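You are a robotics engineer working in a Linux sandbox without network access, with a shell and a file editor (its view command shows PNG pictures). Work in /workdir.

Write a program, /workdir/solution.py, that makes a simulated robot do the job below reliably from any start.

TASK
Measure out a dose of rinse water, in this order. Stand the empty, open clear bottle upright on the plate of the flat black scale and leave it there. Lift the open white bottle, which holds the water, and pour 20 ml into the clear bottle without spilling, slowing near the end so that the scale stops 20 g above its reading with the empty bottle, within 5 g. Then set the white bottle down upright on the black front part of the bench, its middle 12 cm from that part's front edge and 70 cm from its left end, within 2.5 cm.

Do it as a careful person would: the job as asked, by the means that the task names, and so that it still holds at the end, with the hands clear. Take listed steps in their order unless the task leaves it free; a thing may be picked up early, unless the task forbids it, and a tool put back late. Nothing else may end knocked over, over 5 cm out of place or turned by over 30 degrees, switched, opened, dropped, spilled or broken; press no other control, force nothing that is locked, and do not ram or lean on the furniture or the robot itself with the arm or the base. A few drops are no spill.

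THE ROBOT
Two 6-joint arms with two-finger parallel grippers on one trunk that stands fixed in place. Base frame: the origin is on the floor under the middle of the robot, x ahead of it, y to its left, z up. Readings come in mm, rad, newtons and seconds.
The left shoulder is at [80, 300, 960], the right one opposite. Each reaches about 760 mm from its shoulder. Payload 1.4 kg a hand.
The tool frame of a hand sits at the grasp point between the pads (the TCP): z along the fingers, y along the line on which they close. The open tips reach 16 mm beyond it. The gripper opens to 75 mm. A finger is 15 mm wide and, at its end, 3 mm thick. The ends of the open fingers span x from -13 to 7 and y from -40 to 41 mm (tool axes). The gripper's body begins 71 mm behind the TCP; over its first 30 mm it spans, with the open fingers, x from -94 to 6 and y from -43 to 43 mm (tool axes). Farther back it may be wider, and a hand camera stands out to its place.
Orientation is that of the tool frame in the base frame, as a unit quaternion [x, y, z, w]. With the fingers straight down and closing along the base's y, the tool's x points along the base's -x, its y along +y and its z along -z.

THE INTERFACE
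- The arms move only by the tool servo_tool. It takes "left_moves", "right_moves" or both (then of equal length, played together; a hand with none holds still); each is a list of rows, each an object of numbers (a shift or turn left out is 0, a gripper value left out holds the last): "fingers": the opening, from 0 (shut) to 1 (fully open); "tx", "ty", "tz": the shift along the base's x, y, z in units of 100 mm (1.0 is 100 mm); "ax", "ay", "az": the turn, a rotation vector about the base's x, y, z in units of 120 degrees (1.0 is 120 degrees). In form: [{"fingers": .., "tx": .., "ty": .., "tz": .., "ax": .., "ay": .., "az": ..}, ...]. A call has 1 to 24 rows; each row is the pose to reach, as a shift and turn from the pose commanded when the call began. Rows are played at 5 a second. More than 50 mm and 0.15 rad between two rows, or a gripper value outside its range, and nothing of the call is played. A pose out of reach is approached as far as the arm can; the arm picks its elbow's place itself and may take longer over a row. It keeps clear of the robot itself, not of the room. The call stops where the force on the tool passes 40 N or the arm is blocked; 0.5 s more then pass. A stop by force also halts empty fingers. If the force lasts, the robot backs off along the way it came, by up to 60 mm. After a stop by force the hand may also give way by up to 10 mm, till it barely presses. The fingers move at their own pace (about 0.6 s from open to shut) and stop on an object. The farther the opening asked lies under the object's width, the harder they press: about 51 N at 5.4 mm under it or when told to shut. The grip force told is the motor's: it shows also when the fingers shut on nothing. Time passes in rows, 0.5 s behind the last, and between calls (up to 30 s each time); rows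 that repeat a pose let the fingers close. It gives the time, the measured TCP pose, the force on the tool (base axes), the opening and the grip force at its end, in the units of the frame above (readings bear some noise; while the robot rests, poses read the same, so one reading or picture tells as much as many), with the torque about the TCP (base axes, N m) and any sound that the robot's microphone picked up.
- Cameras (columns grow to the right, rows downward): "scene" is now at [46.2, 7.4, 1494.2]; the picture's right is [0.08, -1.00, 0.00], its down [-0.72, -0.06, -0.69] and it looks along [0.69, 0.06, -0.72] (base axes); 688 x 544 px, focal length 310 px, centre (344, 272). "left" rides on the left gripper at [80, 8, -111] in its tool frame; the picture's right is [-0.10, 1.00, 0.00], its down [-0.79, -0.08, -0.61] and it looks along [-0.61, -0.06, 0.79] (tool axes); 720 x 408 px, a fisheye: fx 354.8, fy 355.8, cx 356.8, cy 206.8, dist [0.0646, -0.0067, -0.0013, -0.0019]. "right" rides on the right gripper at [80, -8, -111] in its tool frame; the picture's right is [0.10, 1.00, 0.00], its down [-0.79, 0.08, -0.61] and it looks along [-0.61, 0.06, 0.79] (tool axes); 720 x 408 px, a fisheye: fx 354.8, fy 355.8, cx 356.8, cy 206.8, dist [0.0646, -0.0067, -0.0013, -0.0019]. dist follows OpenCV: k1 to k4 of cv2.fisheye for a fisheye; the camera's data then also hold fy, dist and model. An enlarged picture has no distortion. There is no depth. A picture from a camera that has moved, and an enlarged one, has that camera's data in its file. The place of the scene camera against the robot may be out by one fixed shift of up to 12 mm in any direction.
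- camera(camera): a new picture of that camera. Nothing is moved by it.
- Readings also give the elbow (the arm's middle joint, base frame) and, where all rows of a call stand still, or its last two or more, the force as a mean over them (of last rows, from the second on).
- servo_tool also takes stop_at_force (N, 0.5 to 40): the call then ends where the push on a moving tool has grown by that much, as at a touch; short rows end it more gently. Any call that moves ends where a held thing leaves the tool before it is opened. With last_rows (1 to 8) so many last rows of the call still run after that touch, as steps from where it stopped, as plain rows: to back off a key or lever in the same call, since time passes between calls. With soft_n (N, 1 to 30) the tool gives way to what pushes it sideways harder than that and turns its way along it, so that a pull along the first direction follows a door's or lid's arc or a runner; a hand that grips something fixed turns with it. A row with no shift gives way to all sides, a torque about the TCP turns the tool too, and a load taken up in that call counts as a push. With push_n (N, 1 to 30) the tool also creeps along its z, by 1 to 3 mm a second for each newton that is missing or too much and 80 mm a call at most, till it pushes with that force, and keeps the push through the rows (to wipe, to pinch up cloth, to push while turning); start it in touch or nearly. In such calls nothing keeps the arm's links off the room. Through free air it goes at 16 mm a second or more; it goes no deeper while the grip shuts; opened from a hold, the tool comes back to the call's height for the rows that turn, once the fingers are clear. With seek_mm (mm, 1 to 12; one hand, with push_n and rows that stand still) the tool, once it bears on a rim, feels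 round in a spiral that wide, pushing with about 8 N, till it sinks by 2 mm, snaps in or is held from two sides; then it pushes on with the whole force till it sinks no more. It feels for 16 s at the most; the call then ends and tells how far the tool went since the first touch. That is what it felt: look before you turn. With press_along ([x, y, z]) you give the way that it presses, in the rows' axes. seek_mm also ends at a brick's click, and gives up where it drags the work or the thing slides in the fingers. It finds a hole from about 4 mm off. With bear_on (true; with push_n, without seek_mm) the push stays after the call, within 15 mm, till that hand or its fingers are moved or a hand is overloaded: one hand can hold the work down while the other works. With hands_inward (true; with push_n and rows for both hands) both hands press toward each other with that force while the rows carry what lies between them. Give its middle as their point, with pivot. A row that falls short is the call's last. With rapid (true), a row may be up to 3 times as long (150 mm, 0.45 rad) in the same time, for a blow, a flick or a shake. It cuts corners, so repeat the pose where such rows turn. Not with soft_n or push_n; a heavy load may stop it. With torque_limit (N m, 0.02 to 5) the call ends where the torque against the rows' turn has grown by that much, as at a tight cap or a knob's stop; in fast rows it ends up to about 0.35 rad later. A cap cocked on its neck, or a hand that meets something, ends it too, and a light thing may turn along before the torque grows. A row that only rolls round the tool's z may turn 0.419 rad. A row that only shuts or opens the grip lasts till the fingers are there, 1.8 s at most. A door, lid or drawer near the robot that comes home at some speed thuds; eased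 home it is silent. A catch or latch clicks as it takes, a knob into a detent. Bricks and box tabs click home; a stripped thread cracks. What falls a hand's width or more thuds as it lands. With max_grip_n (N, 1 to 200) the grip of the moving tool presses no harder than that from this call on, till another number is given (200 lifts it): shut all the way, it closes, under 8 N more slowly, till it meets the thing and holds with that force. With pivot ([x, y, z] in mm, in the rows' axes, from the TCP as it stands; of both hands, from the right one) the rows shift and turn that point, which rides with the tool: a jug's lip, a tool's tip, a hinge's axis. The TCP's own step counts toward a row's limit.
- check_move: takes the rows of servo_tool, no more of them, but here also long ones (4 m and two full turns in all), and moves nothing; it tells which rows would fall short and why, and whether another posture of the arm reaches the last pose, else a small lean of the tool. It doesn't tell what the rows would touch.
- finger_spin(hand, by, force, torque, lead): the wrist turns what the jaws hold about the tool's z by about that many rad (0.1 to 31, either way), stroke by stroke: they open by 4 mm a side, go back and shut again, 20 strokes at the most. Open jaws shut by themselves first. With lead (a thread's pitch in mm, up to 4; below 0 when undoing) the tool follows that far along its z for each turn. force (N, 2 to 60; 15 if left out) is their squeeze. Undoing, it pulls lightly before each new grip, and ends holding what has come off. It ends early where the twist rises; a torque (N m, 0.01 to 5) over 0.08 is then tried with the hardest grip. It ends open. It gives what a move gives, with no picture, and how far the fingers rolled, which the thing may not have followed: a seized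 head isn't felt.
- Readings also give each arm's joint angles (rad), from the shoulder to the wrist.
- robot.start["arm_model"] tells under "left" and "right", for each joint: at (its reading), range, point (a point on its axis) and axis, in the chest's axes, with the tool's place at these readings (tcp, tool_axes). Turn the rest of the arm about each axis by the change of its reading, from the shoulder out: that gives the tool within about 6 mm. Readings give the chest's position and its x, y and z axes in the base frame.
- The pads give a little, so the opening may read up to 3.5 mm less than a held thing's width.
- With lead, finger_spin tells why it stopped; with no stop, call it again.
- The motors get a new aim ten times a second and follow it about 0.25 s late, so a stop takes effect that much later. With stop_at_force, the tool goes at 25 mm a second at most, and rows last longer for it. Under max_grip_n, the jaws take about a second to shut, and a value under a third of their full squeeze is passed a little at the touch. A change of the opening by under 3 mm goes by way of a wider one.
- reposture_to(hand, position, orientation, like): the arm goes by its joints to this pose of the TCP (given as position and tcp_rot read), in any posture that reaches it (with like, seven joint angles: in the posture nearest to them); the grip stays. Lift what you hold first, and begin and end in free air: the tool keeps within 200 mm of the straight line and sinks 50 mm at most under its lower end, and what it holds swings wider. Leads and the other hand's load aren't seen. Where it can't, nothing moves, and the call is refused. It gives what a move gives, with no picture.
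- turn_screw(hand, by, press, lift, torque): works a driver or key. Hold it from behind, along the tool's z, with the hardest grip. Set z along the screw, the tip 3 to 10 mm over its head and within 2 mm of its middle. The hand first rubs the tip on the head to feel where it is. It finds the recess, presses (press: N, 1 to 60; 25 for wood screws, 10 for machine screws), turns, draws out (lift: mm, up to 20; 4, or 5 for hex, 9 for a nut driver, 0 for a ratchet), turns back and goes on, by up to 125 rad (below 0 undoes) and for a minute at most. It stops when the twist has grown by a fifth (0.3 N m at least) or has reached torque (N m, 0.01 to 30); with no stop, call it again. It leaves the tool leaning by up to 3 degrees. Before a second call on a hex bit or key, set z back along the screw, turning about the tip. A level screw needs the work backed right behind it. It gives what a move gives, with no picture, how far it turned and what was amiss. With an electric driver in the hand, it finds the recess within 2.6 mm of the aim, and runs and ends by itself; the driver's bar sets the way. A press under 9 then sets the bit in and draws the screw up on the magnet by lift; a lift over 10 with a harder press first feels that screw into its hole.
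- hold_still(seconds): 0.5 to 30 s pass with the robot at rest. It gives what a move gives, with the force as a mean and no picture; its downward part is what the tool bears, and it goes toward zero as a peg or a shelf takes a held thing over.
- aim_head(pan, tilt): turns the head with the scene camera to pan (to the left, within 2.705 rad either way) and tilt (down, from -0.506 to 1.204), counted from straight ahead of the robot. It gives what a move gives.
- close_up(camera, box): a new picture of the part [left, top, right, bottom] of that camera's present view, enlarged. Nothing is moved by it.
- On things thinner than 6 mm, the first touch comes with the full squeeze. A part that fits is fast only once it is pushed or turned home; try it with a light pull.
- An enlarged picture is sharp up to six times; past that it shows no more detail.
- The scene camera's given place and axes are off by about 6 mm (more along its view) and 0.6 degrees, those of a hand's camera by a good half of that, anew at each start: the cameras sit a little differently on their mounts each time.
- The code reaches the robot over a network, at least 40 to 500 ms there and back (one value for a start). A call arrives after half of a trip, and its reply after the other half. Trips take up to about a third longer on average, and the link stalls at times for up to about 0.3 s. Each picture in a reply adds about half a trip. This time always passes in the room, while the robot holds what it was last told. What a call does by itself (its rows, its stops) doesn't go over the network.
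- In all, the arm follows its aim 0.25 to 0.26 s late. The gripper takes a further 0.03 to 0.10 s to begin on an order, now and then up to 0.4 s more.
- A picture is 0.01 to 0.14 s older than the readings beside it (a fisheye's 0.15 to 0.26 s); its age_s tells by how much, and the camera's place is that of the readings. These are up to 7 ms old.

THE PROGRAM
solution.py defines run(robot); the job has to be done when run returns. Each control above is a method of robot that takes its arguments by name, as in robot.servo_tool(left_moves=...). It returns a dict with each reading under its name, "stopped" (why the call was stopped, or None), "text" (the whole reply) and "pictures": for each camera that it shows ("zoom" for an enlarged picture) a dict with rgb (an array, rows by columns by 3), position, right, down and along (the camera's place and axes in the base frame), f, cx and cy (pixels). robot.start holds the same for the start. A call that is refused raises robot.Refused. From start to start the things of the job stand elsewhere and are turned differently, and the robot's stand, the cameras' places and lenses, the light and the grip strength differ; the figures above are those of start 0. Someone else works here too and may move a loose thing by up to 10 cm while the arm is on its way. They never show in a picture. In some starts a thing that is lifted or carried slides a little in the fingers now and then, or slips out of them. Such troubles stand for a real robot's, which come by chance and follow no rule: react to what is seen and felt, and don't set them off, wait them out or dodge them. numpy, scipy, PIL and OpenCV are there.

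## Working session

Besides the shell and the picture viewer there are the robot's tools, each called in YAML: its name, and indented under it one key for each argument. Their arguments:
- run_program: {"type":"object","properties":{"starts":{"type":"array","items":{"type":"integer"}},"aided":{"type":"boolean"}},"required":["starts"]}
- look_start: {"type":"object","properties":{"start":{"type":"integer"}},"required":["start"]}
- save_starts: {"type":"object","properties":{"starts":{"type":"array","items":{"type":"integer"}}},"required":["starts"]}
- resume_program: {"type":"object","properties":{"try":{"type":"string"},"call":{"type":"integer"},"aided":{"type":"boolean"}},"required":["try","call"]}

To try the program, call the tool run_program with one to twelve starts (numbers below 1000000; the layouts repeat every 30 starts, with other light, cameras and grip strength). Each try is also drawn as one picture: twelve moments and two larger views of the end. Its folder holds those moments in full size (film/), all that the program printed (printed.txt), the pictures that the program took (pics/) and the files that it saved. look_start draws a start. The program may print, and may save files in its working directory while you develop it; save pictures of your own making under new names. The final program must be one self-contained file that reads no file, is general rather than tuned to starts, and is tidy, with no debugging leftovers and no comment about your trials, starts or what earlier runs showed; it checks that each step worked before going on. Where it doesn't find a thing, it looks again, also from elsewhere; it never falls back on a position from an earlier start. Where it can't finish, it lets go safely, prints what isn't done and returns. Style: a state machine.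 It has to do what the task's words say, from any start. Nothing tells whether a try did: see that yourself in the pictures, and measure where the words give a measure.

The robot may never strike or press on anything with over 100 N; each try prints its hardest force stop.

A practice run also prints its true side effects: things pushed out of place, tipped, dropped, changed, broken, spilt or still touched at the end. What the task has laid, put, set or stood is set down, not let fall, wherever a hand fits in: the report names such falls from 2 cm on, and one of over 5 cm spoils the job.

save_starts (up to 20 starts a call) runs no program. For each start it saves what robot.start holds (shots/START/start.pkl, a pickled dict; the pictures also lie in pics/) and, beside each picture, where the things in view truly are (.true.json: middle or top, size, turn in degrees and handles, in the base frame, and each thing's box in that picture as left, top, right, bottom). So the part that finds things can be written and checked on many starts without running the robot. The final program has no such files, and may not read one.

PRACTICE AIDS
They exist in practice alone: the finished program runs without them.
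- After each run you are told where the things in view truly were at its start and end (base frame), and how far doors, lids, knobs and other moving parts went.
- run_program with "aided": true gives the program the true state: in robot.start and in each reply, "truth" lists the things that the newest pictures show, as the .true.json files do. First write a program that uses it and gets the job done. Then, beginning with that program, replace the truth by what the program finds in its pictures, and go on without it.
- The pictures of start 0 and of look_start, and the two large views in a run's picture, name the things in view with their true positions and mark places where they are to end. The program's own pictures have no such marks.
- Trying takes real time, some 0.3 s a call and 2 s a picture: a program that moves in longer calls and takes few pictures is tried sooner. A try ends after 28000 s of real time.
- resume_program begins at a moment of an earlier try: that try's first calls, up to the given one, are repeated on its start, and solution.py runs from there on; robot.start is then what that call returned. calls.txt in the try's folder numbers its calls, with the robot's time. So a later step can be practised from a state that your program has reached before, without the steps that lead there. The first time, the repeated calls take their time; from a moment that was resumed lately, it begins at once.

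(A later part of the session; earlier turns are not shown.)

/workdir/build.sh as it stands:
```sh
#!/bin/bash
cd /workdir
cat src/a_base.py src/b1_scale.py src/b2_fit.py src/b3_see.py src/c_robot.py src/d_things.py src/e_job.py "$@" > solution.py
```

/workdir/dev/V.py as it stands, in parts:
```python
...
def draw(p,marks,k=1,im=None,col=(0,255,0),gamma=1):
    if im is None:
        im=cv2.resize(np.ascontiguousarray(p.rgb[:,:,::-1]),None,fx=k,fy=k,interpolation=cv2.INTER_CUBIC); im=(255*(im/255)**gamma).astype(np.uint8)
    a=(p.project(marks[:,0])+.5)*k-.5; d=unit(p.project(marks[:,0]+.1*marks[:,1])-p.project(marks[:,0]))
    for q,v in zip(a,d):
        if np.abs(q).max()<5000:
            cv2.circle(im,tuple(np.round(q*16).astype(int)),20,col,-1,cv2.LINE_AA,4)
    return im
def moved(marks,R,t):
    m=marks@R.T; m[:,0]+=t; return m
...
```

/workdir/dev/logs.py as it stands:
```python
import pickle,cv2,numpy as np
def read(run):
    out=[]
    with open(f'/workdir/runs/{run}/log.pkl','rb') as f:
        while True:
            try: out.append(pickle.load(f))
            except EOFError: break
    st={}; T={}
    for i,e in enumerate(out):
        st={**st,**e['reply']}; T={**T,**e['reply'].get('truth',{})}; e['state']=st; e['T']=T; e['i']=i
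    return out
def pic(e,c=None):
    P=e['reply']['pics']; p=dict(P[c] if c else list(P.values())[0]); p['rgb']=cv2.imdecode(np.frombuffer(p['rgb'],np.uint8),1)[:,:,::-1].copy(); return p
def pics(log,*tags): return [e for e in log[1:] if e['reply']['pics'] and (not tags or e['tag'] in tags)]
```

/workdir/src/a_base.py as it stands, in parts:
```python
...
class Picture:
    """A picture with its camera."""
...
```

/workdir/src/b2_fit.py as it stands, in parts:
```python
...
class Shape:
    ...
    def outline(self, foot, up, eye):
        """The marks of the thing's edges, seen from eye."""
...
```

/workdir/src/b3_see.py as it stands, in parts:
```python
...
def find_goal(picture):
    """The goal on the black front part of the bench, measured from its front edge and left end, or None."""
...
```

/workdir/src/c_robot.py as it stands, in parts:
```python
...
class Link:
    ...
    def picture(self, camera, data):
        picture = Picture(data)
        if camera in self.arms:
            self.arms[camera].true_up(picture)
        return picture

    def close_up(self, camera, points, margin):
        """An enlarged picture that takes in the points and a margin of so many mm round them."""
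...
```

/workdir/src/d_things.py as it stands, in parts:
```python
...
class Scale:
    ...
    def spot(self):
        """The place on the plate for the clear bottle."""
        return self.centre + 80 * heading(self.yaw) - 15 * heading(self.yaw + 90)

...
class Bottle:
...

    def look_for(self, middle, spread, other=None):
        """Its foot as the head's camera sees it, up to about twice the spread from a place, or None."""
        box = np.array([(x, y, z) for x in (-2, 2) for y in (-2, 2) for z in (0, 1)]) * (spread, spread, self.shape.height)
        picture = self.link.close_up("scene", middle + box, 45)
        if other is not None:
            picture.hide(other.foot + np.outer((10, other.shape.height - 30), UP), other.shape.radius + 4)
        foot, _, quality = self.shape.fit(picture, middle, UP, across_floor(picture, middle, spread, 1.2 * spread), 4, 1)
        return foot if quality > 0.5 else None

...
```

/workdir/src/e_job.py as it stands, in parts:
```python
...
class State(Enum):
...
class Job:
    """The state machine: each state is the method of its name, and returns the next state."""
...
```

View /workdir/runs/014_start7/film.png

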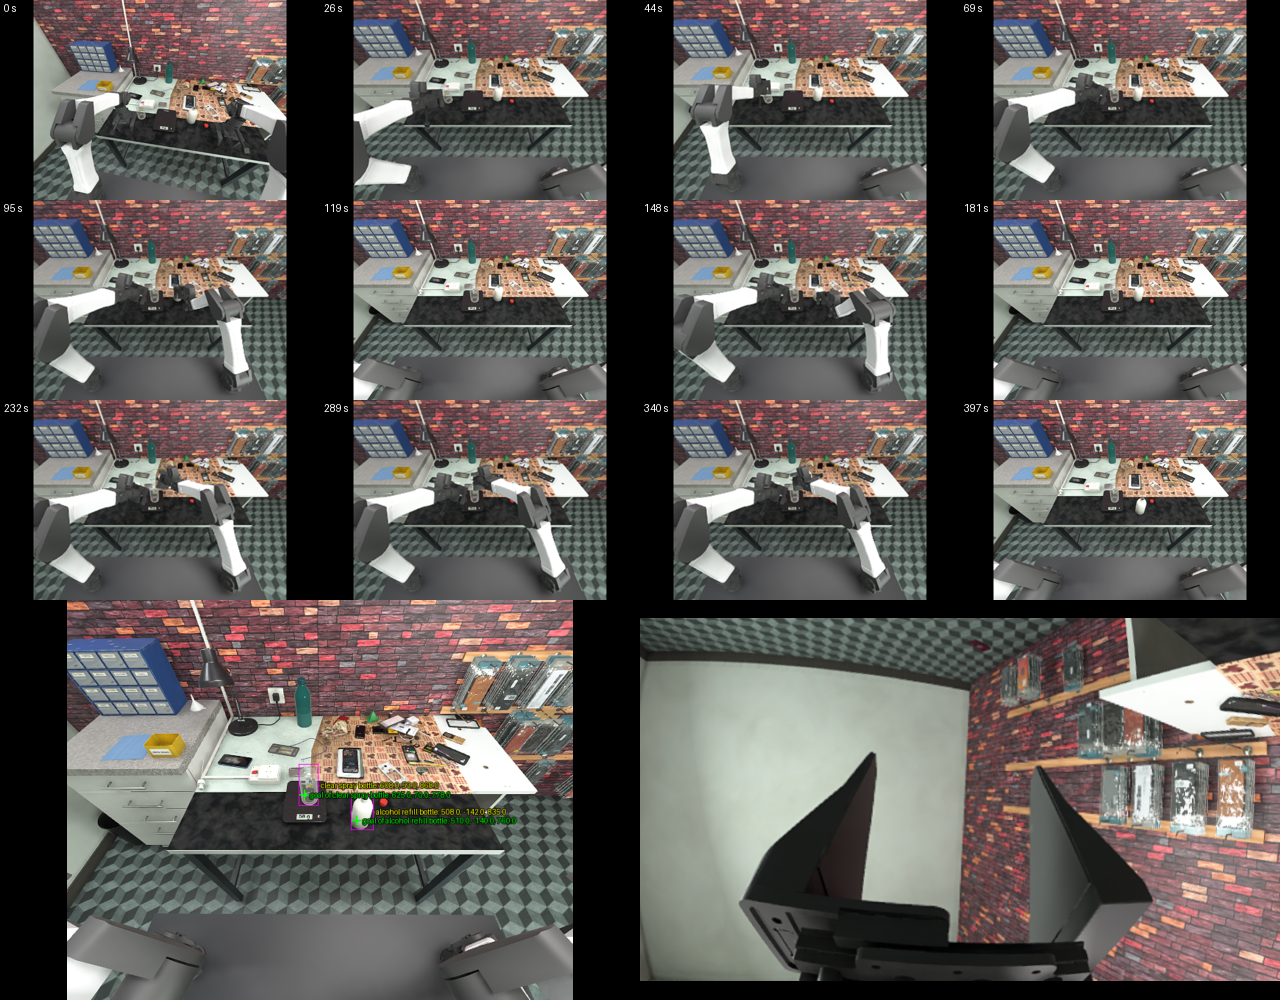

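```bash
cd /workdir && cat dev/V.py && cat > dev/q2.py <<'E'
import sys; sys.path.insert(0,'dev')
from logs import *
ims=[]
for run,i in [('014_start6',10),('014_start6',166),('014_start7',107),('014_start7',108)]:
    L=read(run); p=pic(L[i]); im=p['rgb']; print(im.shape); ims.append(cv2.resize(im,(640,int(640*im.shape[0]/im.shape[1]))))
h=max(i.shape[0] for i in ims); ims=[np.pad(i,((0,h-i.shape[0]),(0,0),(0,0))) for i in ims]
cv2.imwrite('v/a.png',np.vstack([np.hstack(ims[:2]),np.hstack(ims[2:])])[:,:,::-1])
L=read('014_start9')
for e in L[:11]:
    if e['name']=='camera': cv2.imwrite('v/b.png',cv2.resize(pic(e)['rgb'][:,:,::-1],None,fx=2,fy=2,interpolation=cv2.INTER_CUBIC))
E
python dev/q2.py
```

```text
import sys,time,json,pickle; sys.path.insert(0,'/workdir/dev')
for f in ('a_base','b1_scale','b2_fit'): exec(open(f'/workdir/src/{f}.py').read())
import os
for f in ('b3_see',):
    if os.path.exists(f'/workdir/src/{f}.py'): exec(open(f'/workdir/src/{f}.py').read())
from logs import *; from mont import mont
np.set_printoptions(precision=1,suppress=True,linewidth=200)
CLEAR,WHITE=CLEAR_BOTTLE,WHITE_BOTTLE
NAME={id(CLEAR):'clear spray bottle',id(WHITE):'alcohol refill bottle'}
def tfoot(e,b):
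    t=e['T'][NAME[id(b)]]; return np.array([*t['centre'][:2],t['foot_top_z'][0]])
def toolpose(e,h):
    S=e['state']; return np.array(S[h+'_position']), Rotation.from_quat(S[h+'_tcp_rot']).as_matrix()
def toolpic(e,h):
    p=Picture(pic(e)); P,R=toolpose(e,h)
    p.origin=R.T@(p.origin-P); p.axes=p.axes@R; return p
def draw(p,marks,k=1,im=None,col=(0,255,0),gamma=1):
    if im is None:
        im=cv2.resize(np.ascontiguousarray(p.rgb[:,:,::-1]),None,fx=k,fy=k,interpolation=cv2.INTER_CUBIC); im=(255*(im/255)**gamma).astype(np.uint8)
    a=(p.project(marks[:,0])+.5)*k-.5; d=unit(p.project(marks[:,0]+.1*marks[:,1])-p.project(marks[:,0]))
    for q,v in zip(a,d):
        if np.abs(q).max()<5000:
            cv2.circle(im,tuple(np.round(q*16).astype(int)),20,col,-1,cv2.LINE_AA,4)
    return im
def moved(marks,R,t):
    m=marks@R.T; m[:,0]+=t; return m
def free5(p,foot,pivot,xy,z,deg):
    r=unit((foot-p.origin)*[1,1,0]); s=np.cross(UP,r); d=np.linalg.norm((foot-p.origin)[:2])
    return [slide(xy*r),swing(p,UP,np.degrees(xy/d),p.origin),slide(z*UP),swing(p,r,deg,pivot),swing(p,s,deg,pivot)]
(544, 688, 3)
(544, 688, 3)
(544, 688, 3)
(544, 688, 3)
```

View /workdir/v/a.png

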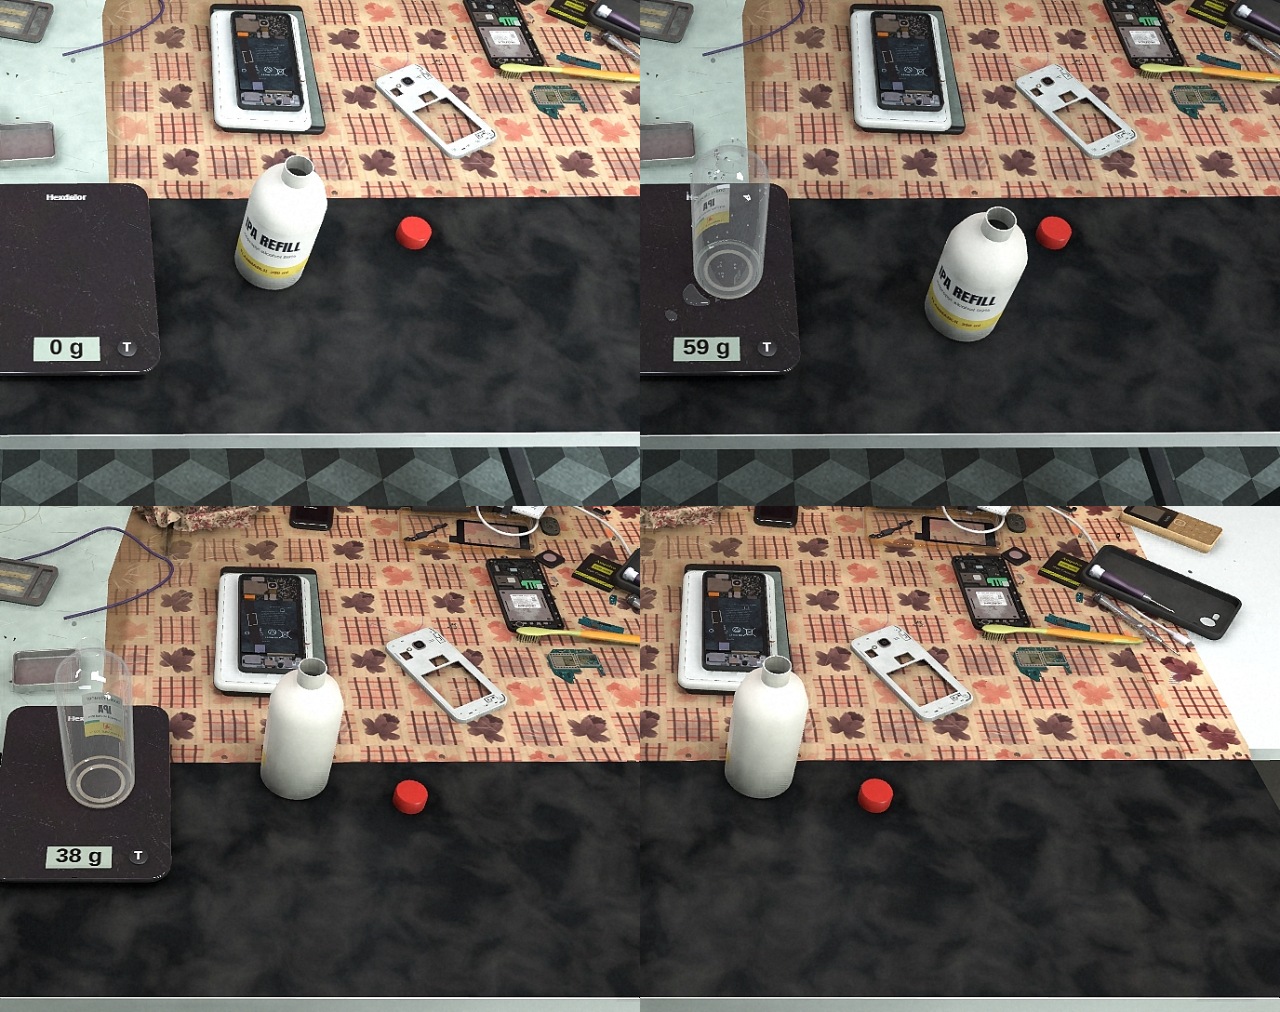

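View /workdir/v/b.png

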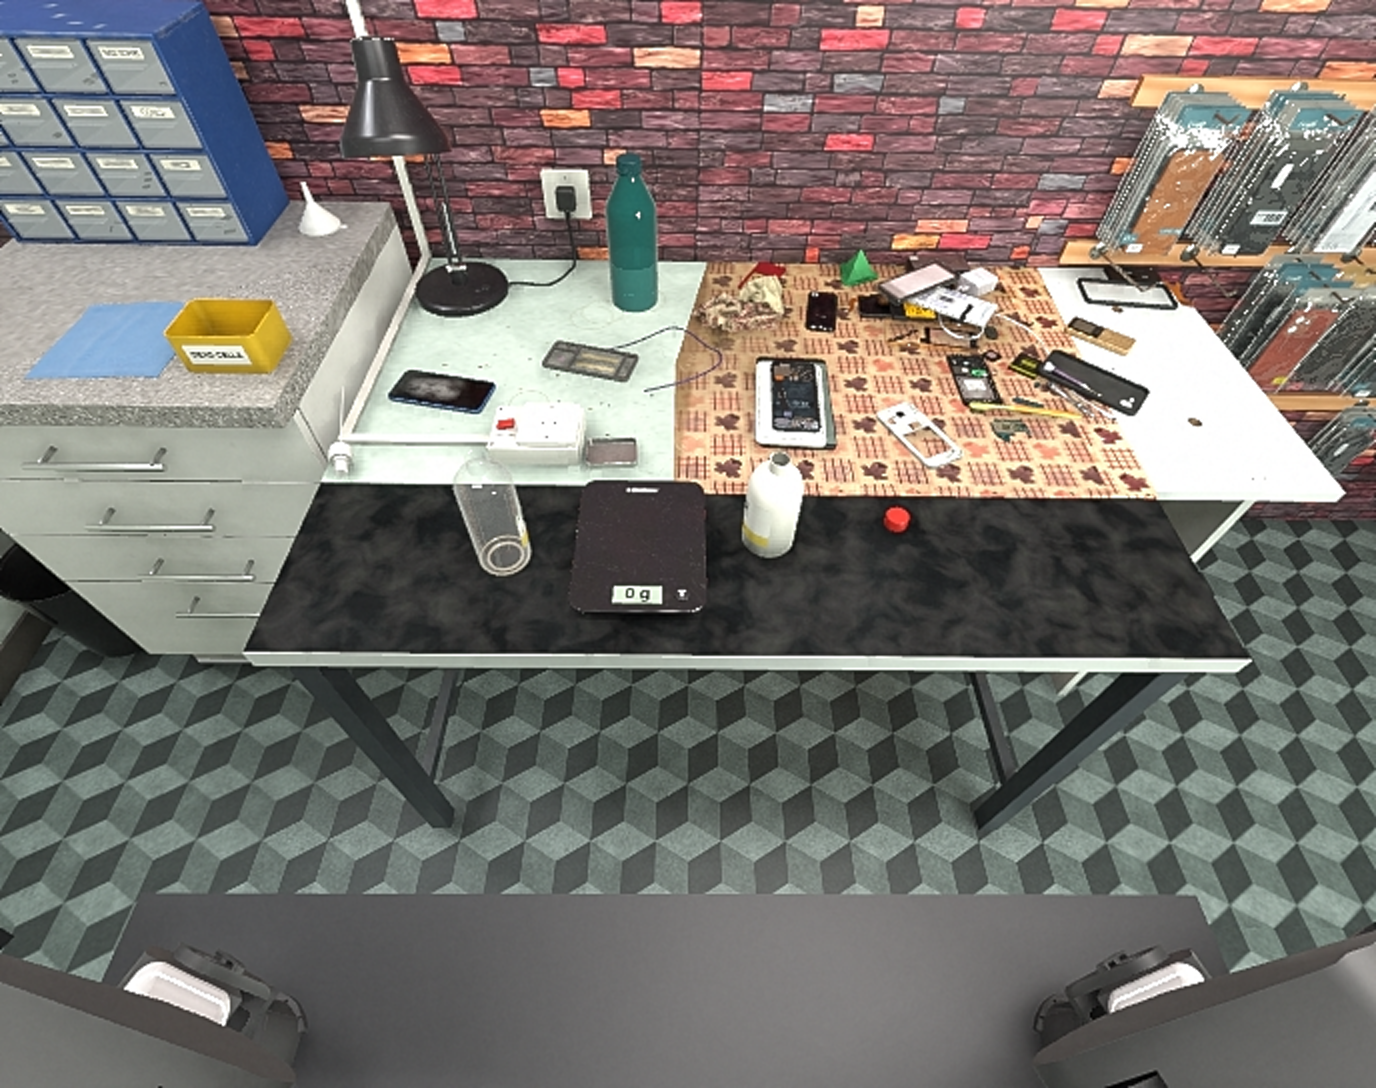

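```bash
cd /workdir && cat > dev/q3.py <<'E'
from V import *
ims=[]
for run in sys.argv[1:]:
    L=read(run)
    e=[e for e in L if e['tag']=='look_for' and e['reply']['pics']][-2]
    p=Picture(pic(e)); ims.append(cv2.resize((255*(p.rgb[:,:,::-1]/255)**.6).astype(np.uint8),(640,506)))
    cv2.putText(ims[-1],run,(5,20),0,.7,(0,255,0),2)
while len(ims)%2: ims.append(ims[0]*0)
cv2.imwrite('v/a.png',np.vstack([np.hstack(ims[i:i+2]) for i in range(0,len(ims),2)]))
E
cd dev && cd .. && PYTHONPATH=dev python dev/q3.py 014_start5 014_start6 014_start7 014_start9
cat > dev/q4.py <<'E'
from V import *
import inspect
L=read('014_start9')
e=[e for e in L if e['name']=='camera' and e['args']['camera']=='scene'][0]
p=Picture(pic(e))
old=fit_outline
def spy(picture,outline,fr,c,f):
    r=old(picture,outline,fr,c,f); global M; M=moved(outline(picture.origin),r[0],r[1]); print(np.degrees(Rotation.from_matrix(r[0]).as_rotvec()),r[2]); return r
fit_outline=spy
print(find_goal(p))
im=draw(p,M[::3],k=6)
cv2.imwrite('v/b.png',np.hstack([im[230*6:350*6,110*6:210*6],im[230*6:350*6,550*6:650*6]]))
E
PYTHONPATH=dev python dev/q4.py
```

```text
Traceback (most recent call last):
  File "/workdir/dev/q3.py", line 1, in <module>
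    from V import *
  File "/workdir/dev/V.py", line 2, in <module>
    for f in ('a_base','b1_scale','b2_fit'): exec(open(f'/workdir/src/{f}.py').read())
                                             ~~~~^^^^^^^^^^^^^^^^^^^^^^^^^^^^^^^^^^^^^
  File "<string>", line 10, in <module>
ModuleNotFoundError: No module named 'cv2'
Traceback (most recent call last):
  File "/workdir/dev/q4.py", line 1, in <module>
    from V import *
  File "/workdir/dev/V.py", line 2, in <module>
    for f in ('a_base','b1_scale','b2_fit'): exec(open(f'/workdir/src/{f}.py').read())
                                             ~~~~^^^^^^^^^^^^^^^^^^^^^^^^^^^^^^^^^^^^^
  File "<string>", line 10, in <module>
ModuleNotFoundError: No module named 'cv2'
```

View /workdir/v/a.png

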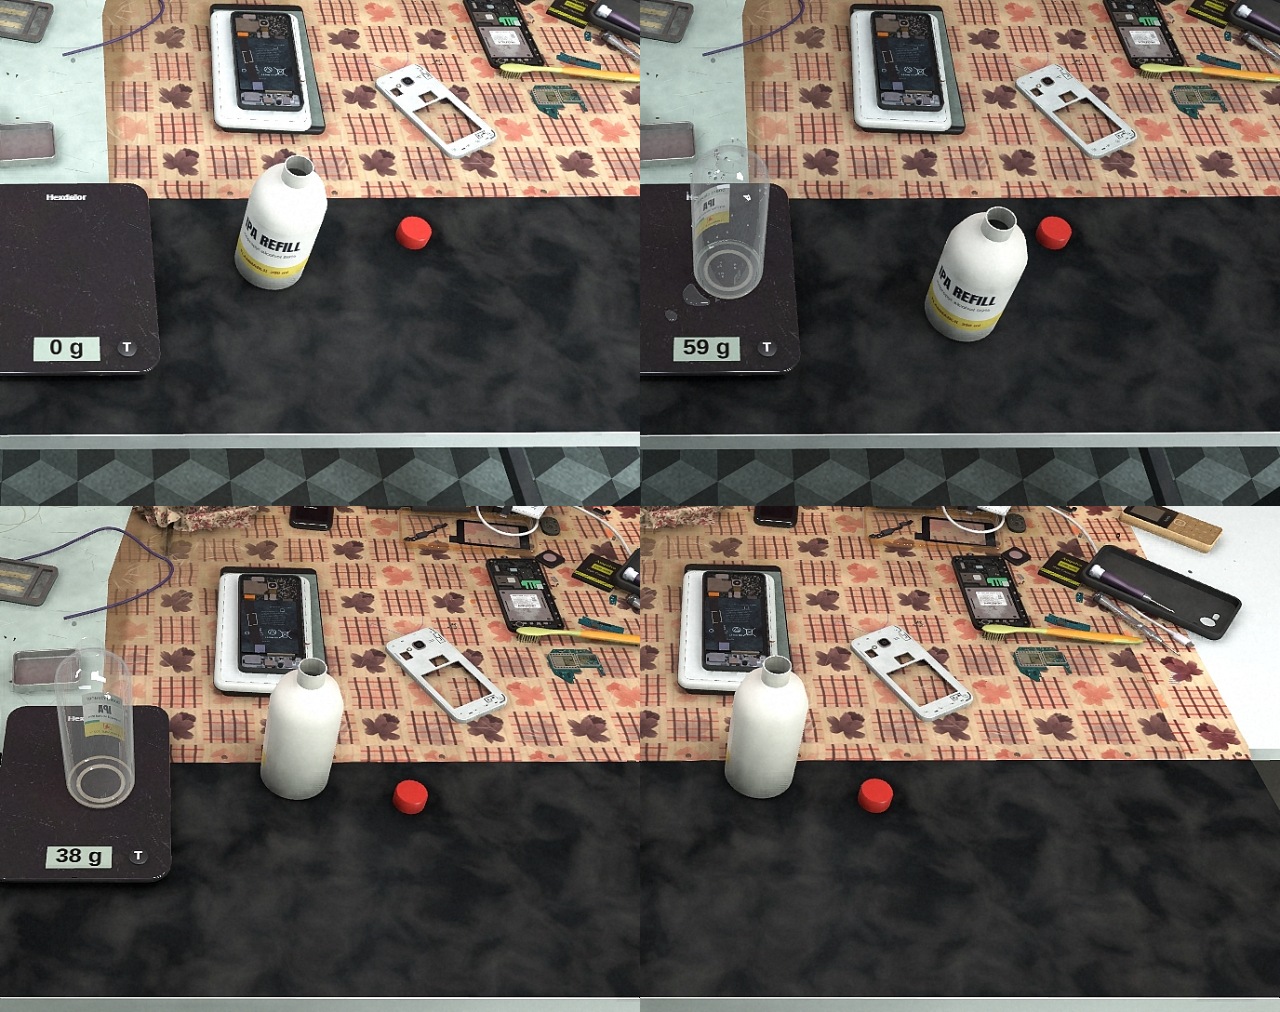

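View /workdir/v/b.png

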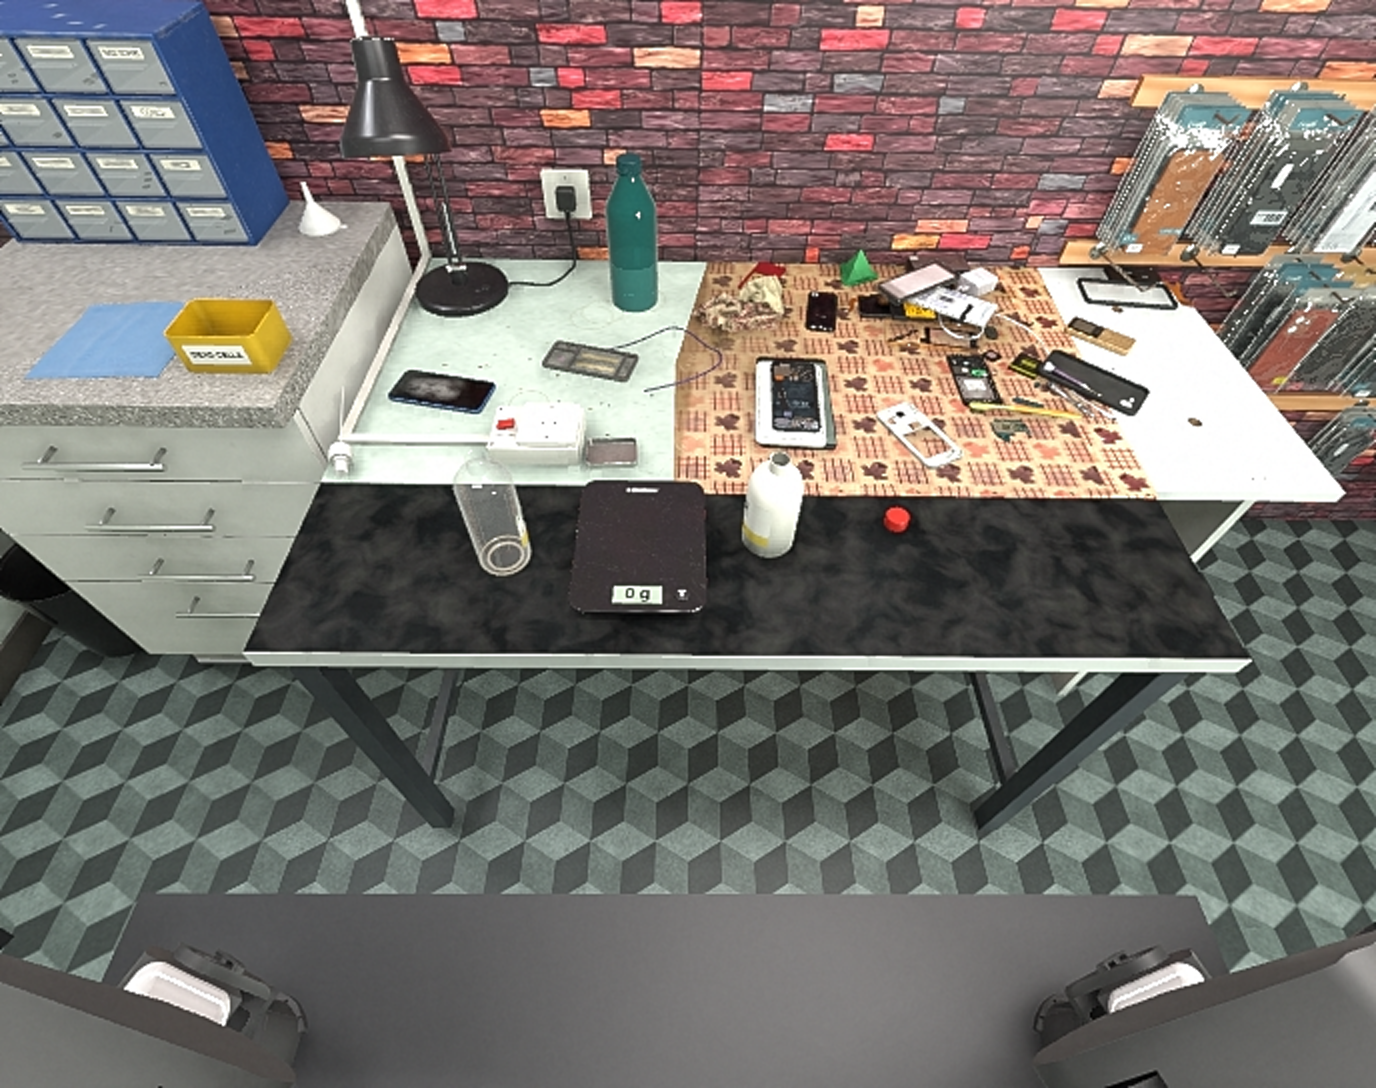

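```bash
cd /workdir && python dev/q3.py 014_start5 014_start6 014_start7 014_start9 && python dev/q4.py
```

```text
[ 564.5 -170.   760. ]Traceback (most recent call last):
  File "/workdir/dev/q4.py", line 11, in <module>
    im=draw(p,M[::3],k=6)
              ^
NameError: name 'M' is not defined
```

```bash
cd /workdir && sed -i 's/^fit_outline=spy/import V; V.fit_outline=spy/' dev/q4.py && python dev/q4.py
```

```text
[ 0.2 -0.  -0.5] 1.1788308094704578
[ 564.5 -170.   760. ]
```

View /workdir/v/a.png

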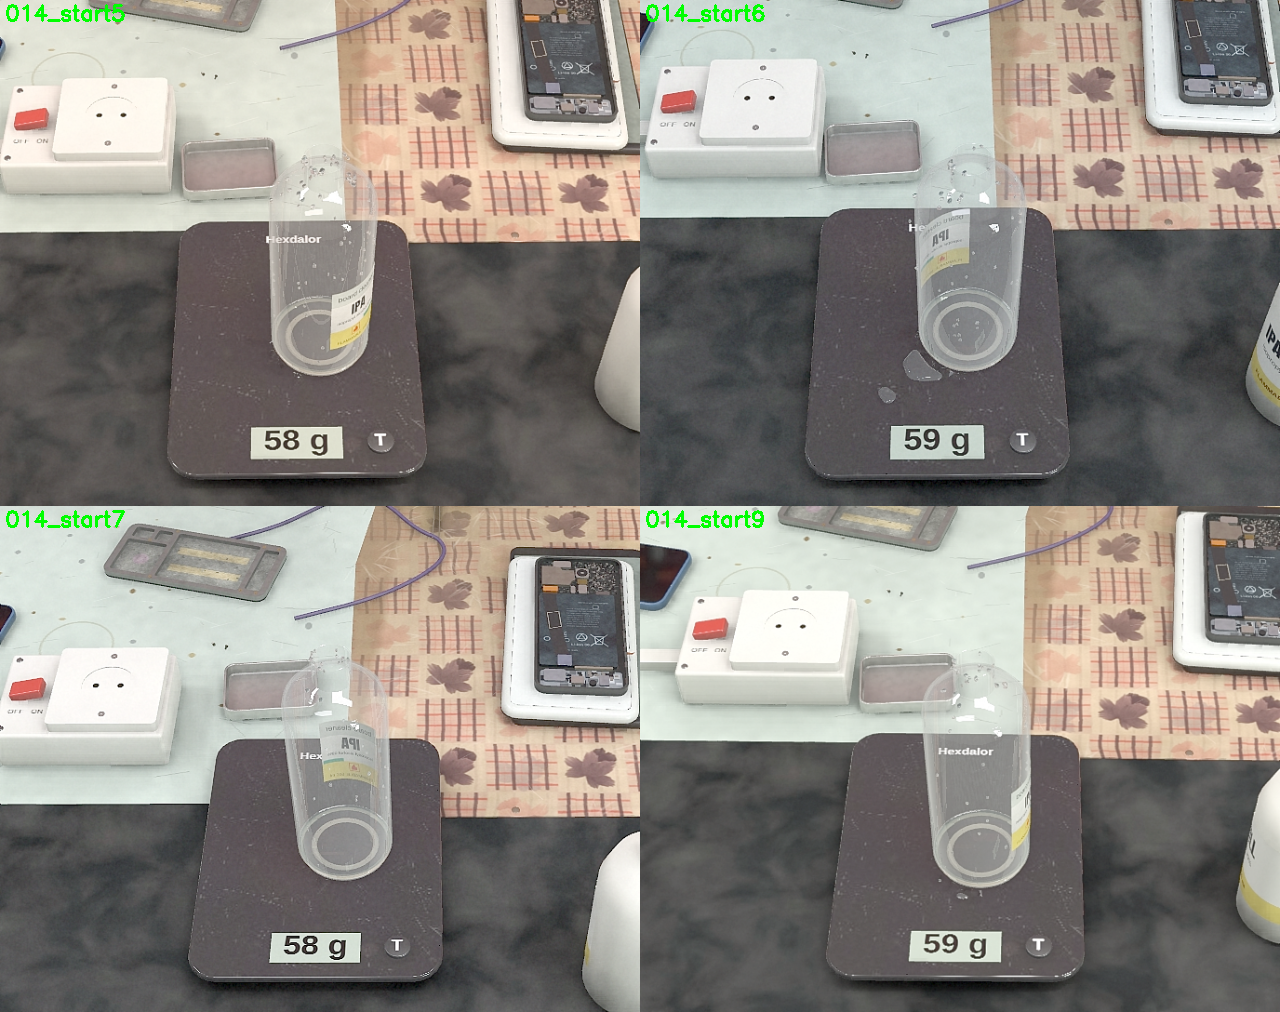

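View /workdir/v/b.png

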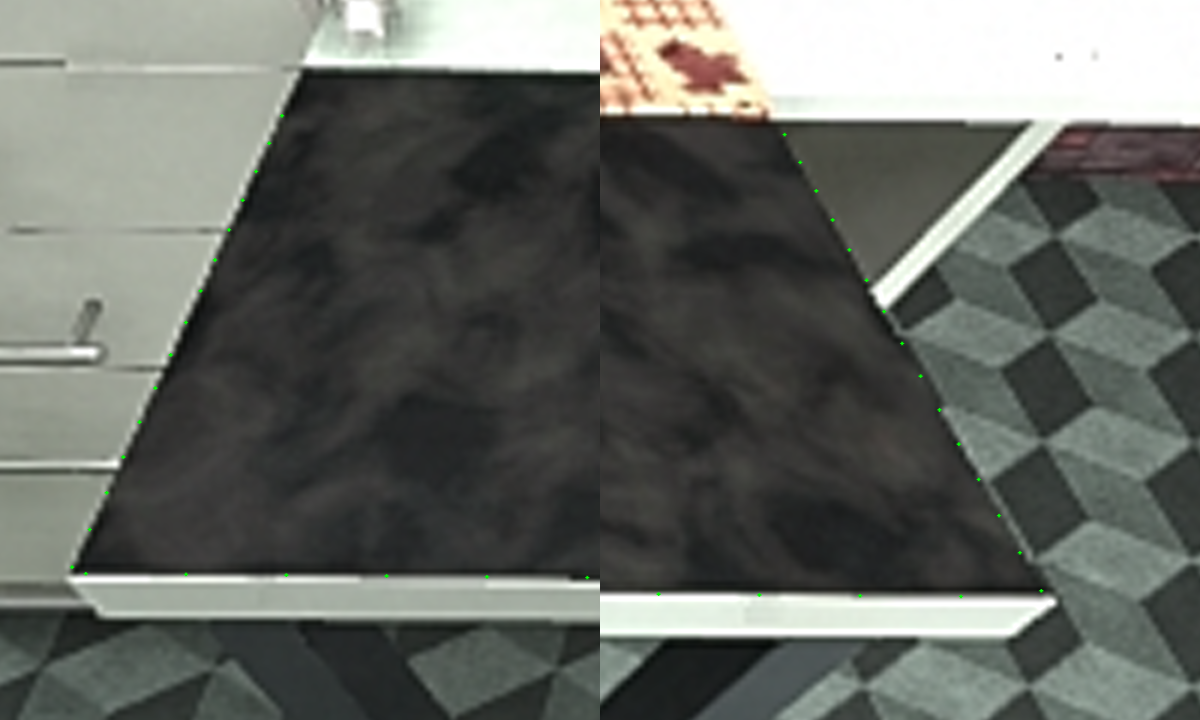

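```bash
cd /workdir && cat > dev/q5.py <<'E'
from V import *
L=read(sys.argv[1]); a,b=int(sys.argv[2]),int(sys.argv[3])
ims=[]
for e in L[a:b]:
    if e['tag']=='read' and e['reply']['pics']:
        p=Picture(pic(e)); im=(255*(p.rgb[:400,100:600,::-1]/255)**.6).astype(np.uint8); im=cv2.resize(im,(300,240)); cv2.putText(im,str(e['i']),(5,20),0,.7,(0,255,0),2); ims.append(im)
while len(ims)%5: ims.append(ims[0]*0)
cv2.imwrite('v/a.png',np.vstack([np.hstack(ims[i:i+5]) for i in range(0,len(ims),5)]))
E
python dev/q5.py 014_start6 108 145; cat dev/s3.py
```

```text
from V import *
L=read(sys.argv[1]); ims=[]
for i in map(int,sys.argv[2:]): ims.append(pic(L[i])['rgb'][::-1,::-1,::-1][160:600,170:550])
mont([np.ascontiguousarray(i) for i in ims],5,h=340,out='/workdir/v/a.png')
```

View /workdir/v/a.png

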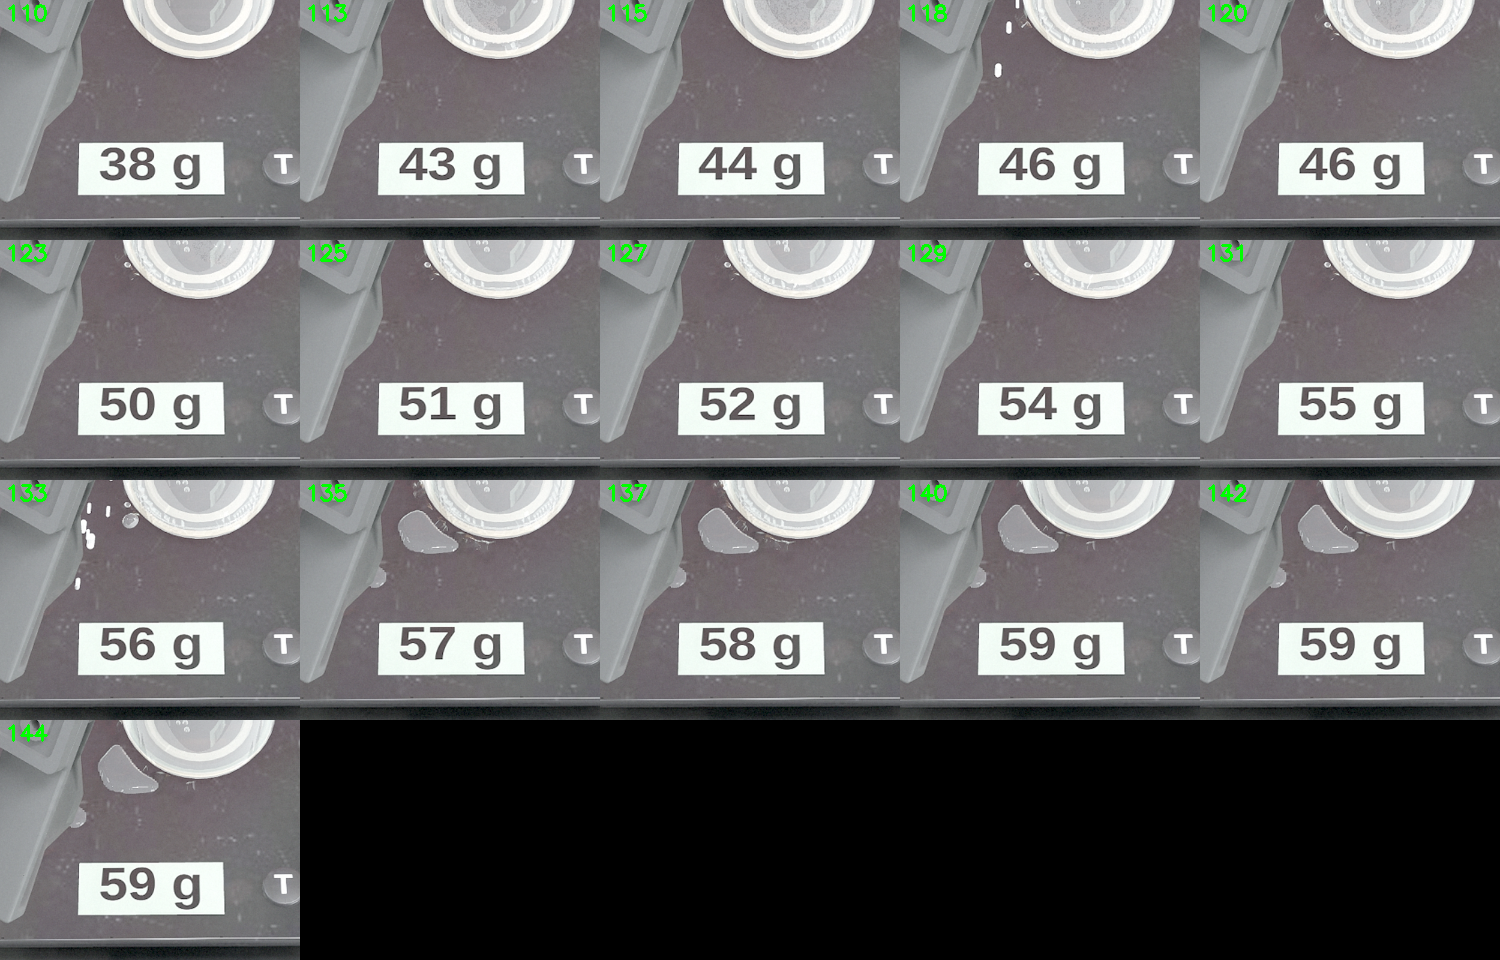

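```bash
cd /workdir && cat dev/x_replay.py dev/x_e1.py; grep -n "POUR\|AIM" runs/014_start6/printed.txt; sed -n 70,82p runs/014_start6/calls.txt | cut -c1-150
```

```text
class Replay:
    """gives the logged replies of an earlier try up to a call, then the live robot"""
    def __init__(s,robot,run,n):
        s.r=robot; s.Refused=robot.Refused; s.log=[]
        with open(f'/workdir/runs/{run}/log.pkl','rb') as f:
            while len(s.log)<=n: s.log.append(pickle.load(f))
        s.start=s.next('start')
    def next(s,name):
        e=s.log.pop(0); assert e['name']==name,(e['name'],name); r=dict(e['reply']); r['truth']=list(r['truth'].values())
        r['pictures']={c:{**p,'rgb':cv2.imdecode(np.frombuffer(p['rgb'],np.uint8),1)[:,:,::-1].copy()} for c,p in r.pop('pics').items()}
        return r
    def __getattr__(s,name):
        return lambda **k: s.next(name) if s.log else getattr(s.r,name)(**k)
_run,_say=run,say
def run(robot):
    global say
    R=Replay(robot,*REPLAY); say=lambda *a: None if R.log else _say(*a)
    _run(R)
REPLAY=('011_start4',74)
def pour(self):
    sp=self.spout; L=self.link; cl=self.clear
    sp.SHORT=(120,70,32,8,3,-1,-2); sp.OVER=(30,35,20,24,18,13,10)
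    for t in (75,76.3): sp.tilt_to(t); sp.steady(); sp.track(); sp.steady()
    m=cl.foot+cl.offset+180*UP
    cl.arm.move(m-213*heading(-30)-15*UP,hand_axes(-30,41)); cl.arm.move(m-213*heading(-12)-15*UP,hand_axes(-12,41)); cl.sight(14)
    def shot():
        m=cl.foot+cl.offset+180*UP; L.close_up('left',[m-15*UP,m+20*UP],22); say('shot',truelip())
    for t,n in ((77.3,6),(78.8,8)):
        sp.tilt_to(t)
        for i in range(n): shot(); L.wait(.5) if i%2 else 0
    sp.tilt_to(72); shot(); cl.arm.move(m-213*heading(-35)-15*UP,hand_axes(-35,41)); self.scale.read_at_rest(); shot()
    return State.DONE
Job.pour=pour; Job.off_goal=lambda s:0; Job.MAX_SETBACKS=0; Job.give_up=lambda s:0
45: 109.6 # 69 AIM [198 s]
51: 126.3 # 78 POUR [261 s]
70 114.8 s servo_tool
71 115.1 s close_up
72 118.3 s servo_tool
73 118.6 s close_up
74 122.3 s servo_tool
75 122.6 s close_up
76 126.3 s servo_tool
77 126.6 s camera
78 127.8 s close_up
79 131.2 s servo_tool
80 131.6 s close_up
81 133.0 s servo_tool
82 133.3 s close_up
```

```bash
cd /workdir && cat > dev/x_e2.py <<'E'
REPLAY=('014_start6',78)
_pour=Job.pour
def pour(self):
    self.spout.SHORT=(120,70,32,9,5,2,1.2,1.0)
    return _pour(self)
Job.pour=pour
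def place_white(self):
    self.link.close_up('scene',self.scale.spot(),130); return State.DONE
Job.place_white=place_white
E
./build.sh dev/x_log.py dev/x_replay.py dev/x_e2.py
```

```text
(no output)
```

resume_program:
  try: "014_start6"
  call: 78
  aided: true

```text
start 6: the program ran to its end; ended at 244 s after 71 calls; force stops 0; side effects: refill bottle is still touched; picture: runs/015_start6/film.png
truly, at the start (base frame, mm): clear spray bottle middle [483.0, 173.0, 850.0], turned 159.0 degrees; parcel scale pan top [518.0, 3.0, 778.0], turned -90.0 degrees; alcohol refill bottle middle [519.0, -199.0, 835.0], turned -32.0 degrees; repair bench top [790.0, -140.0, 760.0], turned -90.0 degrees; red refill cap middle [550.0, -350.0, 768.0], turned -90.0 degrees; parcel scale tare button middle [414.0, -52.0, 779.0], slid to -0.0 (shut 0.0, open 2.0); spray button middle [626.0, 428.0, 776.0], slid to -0.0 (shut 0.0, open 5.0); white spray head middle [727.0, 459.0, 776.0], turned -73.0 degrees; red socket switch middle [700.0, 203.0, 798.0], turned to -12.0 degrees (shut -12.0, open 12.0); parcel scale middle [500.0, 3.0, 769.0], turned -90.0 degrees; white phone frame middle [727.0, -419.0, 764.0], turned -63.0 degrees; steel screw tray middle [675.0, 53.0, 766.0], turned -86.0 degrees; large phone battery middle [782.0, -229.0, 783.0], turned -93.0 degrees; white tablet middle [789.0, -224.0, 773.0], turned -95.0 degrees; opened smartphone middle [793.0, -231.0, 782.0], turned -93.0 degrees; black tablet middle [802.0, -234.0, 764.0], turned -93.0 degrees
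truly, at the end (base frame, mm): clear spray bottle middle [497.0, -18.0, 868.0], turned 141.0 degrees; parcel scale pan top [518.0, 3.0, 778.0], turned -90.0 degrees; alcohol refill bottle middle [579.0, -121.0, 915.0], turned -18.0 degrees; repair bench top [790.0, -140.0, 760.0], turned -90.0 degrees; parcel scale middle [500.0, 3.0, 769.0], turned -90.0 degrees; parcel scale tare button middle [414.0, -52.0, 779.0], slid to -0.0 (shut 0.0, open 2.0); steel screw tray middle [675.0, 53.0, 766.0], turned -86.0 degrees; large phone battery middle [782.0, -229.0, 783.0], turned -93.0 degrees; white tablet middle [789.0, -224.0, 773.0], turned -95.0 degrees; opened smartphone middle [793.0, -231.0, 782.0], turned -93.0 degrees; black tablet middle [802.0, -234.0, 764.0], turned -93.0 degrees; white phone frame middle [727.0, -419.0, 764.0], turned -63.0 degrees; red socket switch middle [700.0, 203.0, 798.0], turned to -12.0 degrees (shut -12.0, open 12.0); purple wire middle [924.0, -44.0, 762.0]; stripped donor phone middle [900.0, 100.0, 763.0], turned -15.0 degrees
truly, parts that move: parcel scale tare button slides from 0 (shut) to 2 (open) mm: -0 at the start, -0 to -0 on the way, -0 at the end; spray button slides from 0 (shut) to 5 (open) mm: -0 at the start, -0 to -0 on the way, -0 at the end; red socket switch turns from -12 (shut) to 12 (open) degrees: -12 at the start, -12 to -12 on the way, -12 at the end
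s 38 tilt 74.5 read 74.4 true 75 lip [ 0.3 -1.6 12.8]
 179.3 # 98   glance [0.61, 1.26] err [0.1 0.2 0.1] tilt 75.0 read 74.8 true 75 lip [ 0.9 -2.5 11.8]
 179.3 # 99   grams 38 tilt 75.0 read 74.8 true 75 lip [ 1.7 -1.9 10.8]
 183.5 #101   glance [0.61, 1.25] err [-0.1 -0.4 -0.2] tilt 75.5 read 75.3 true 76 lip [ 0.4 -1.6 10.5]
 183.5 #102   grams 38 tilt 75.5 read 75.3 true 76 lip [ 0.4 -1.6 10.5]
 187.8 #104   glance [0.6, 1.26] err [ 0.  -0.   0.3] tilt 76.0 read 76.3 true 76 lip [ 0.4 -1.5 11.5]
 187.8 #105   grams 38 tilt 76.0 read 76.3 true 76 lip [ 0.4 -1.5 11.5]
 191.9 #107   glance [0.6, 1.25] err [ 0.1  0.4 -0.2] tilt 76.5 read 76.3 true 77 lip [ 0.6 -1.4 10.2]
 191.9 #108   grams 38 tilt 76.5 read 76.3 true 77 lip [ 0.6 -1.4 10.2]
 196.1 #110   glance [0.6, 1.25] err [-0.1 -0.3  0. ] tilt 77.0 read 77.1 true 77 lip [-0.  -0.9 12.2]
 196.1 #111   grams 38 tilt 77.0 read 77.1 true 77 lip [ 0.6 -1.7 12.2]
 200.5 #113   glance [0.6, 1.17] err [0.  0.1 0.1] tilt 77.5 read 77.6 true 78 lip [-0.1 -2.   8.8]
 200.5 #114   grams 41 tilt 77.5 read 77.6 true 78 lip [-0.1 -2.   8.8]
 205.1 #116   grams 43 tilt 77.5 read 77.6 true 78 lip [-0.1 -2.   8.8]
 206.8 #118   glance [0.61, 1.12] err [-0.  -0.  -0.2] tilt 78.0 read 78.0 true 78 lip [-0.1 -2.3  9.8]
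 206.8 #119   grams 46 tilt 78.0 read 78.0 true 78 lip [-0.1 -2.3  9.8]
 211.2 #121   grams 47 tilt 78.0 read 78.0 true 78 lip [ 0.7 -1.7  9.8]
 212.9 #123   glance [0.6, 1.11] err [-0.  -0.2 -0. ] tilt 78.5 read 78.7 true 79 lip [-0.1 -2.  10.5]
 212.9 #124   grams 50 tilt 78.5 read 78.7 true 79 lip [-0.1 -2.  10.5]
 217.5 #126   grams 50 tilt 78.5 read 78.7 true 79 lip [ 0.7 -1.5 10.5]
 219.2 #128   grams 51 tilt 79.0 read 79.1 true 79 lip [ 0.1 -0.9 12.5]
 221.1 #130   grams 52 tilt 79.0 read 79.1 true 79 lip [ 0.1 -0.9 12.5]
 222.9 #132   grams 54 tilt 79.0 read 79.2 true 79 lip [ 0.1 -0.9 12.5]
 224.8 #134   grams 55 tilt 79.0 read 79.2 true 79 lip [ 0.1 -0.9 12.5]
 226.5 #136   grams 56 tilt 79.2 read 79.3 true 79 lip [ 0.7 -1.6 11.5]
 228.4 #138   grams 57 tilt 79.2 read 79.3 true 79 lip [ 0.7 -1.6 11.5]
 230.2 #140   grams 58 tilt 79.2 read 79.2 true 79 lip [ 0.7 -1.6 11.5]
 232.8 #141 WEIGH [1070 s]
 234.2 #143   grams 58 tilt 63.0 read 63.0 true 63 lip [-9.4 -0.4 30.2]
 236.0 #145   grams 58 tilt 63.0 read 63.0 true 63 lip [-9.4 -0.4 30.2]
 237.9 #147   grams 58 tilt 63.0 read 63.0 true 63 lip [-10.2  -1.   29.2]
Poured 20 g; the white bottle stands 72 mm from its goal.
 243.7 #149 END [1105 s]
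```

```bash
cd /workdir && cat > dev/q6.py <<'E'
from V import *
ims=[]
for run in sys.argv[1:]:
    L=read(run); e=[e for e in L if e['reply']['pics']][-1]
    p=Picture(pic(e)); ims.append((255*(p.rgb[:,:,::-1]/255)**.6).astype(np.uint8)); cv2.putText(ims[-1],run,(5,20),0,.7,(0,255,0),2)
cv2.imwrite('v/a.png',np.hstack(ims))
E
python dev/q6.py 015_start6; sed -i 's/1.2,1.0)/2.5,2.5)/' dev/x_e2.py; ./build.sh dev/x_log.py dev/x_replay.py dev/x_e2.py
```

```text
(no output)
```

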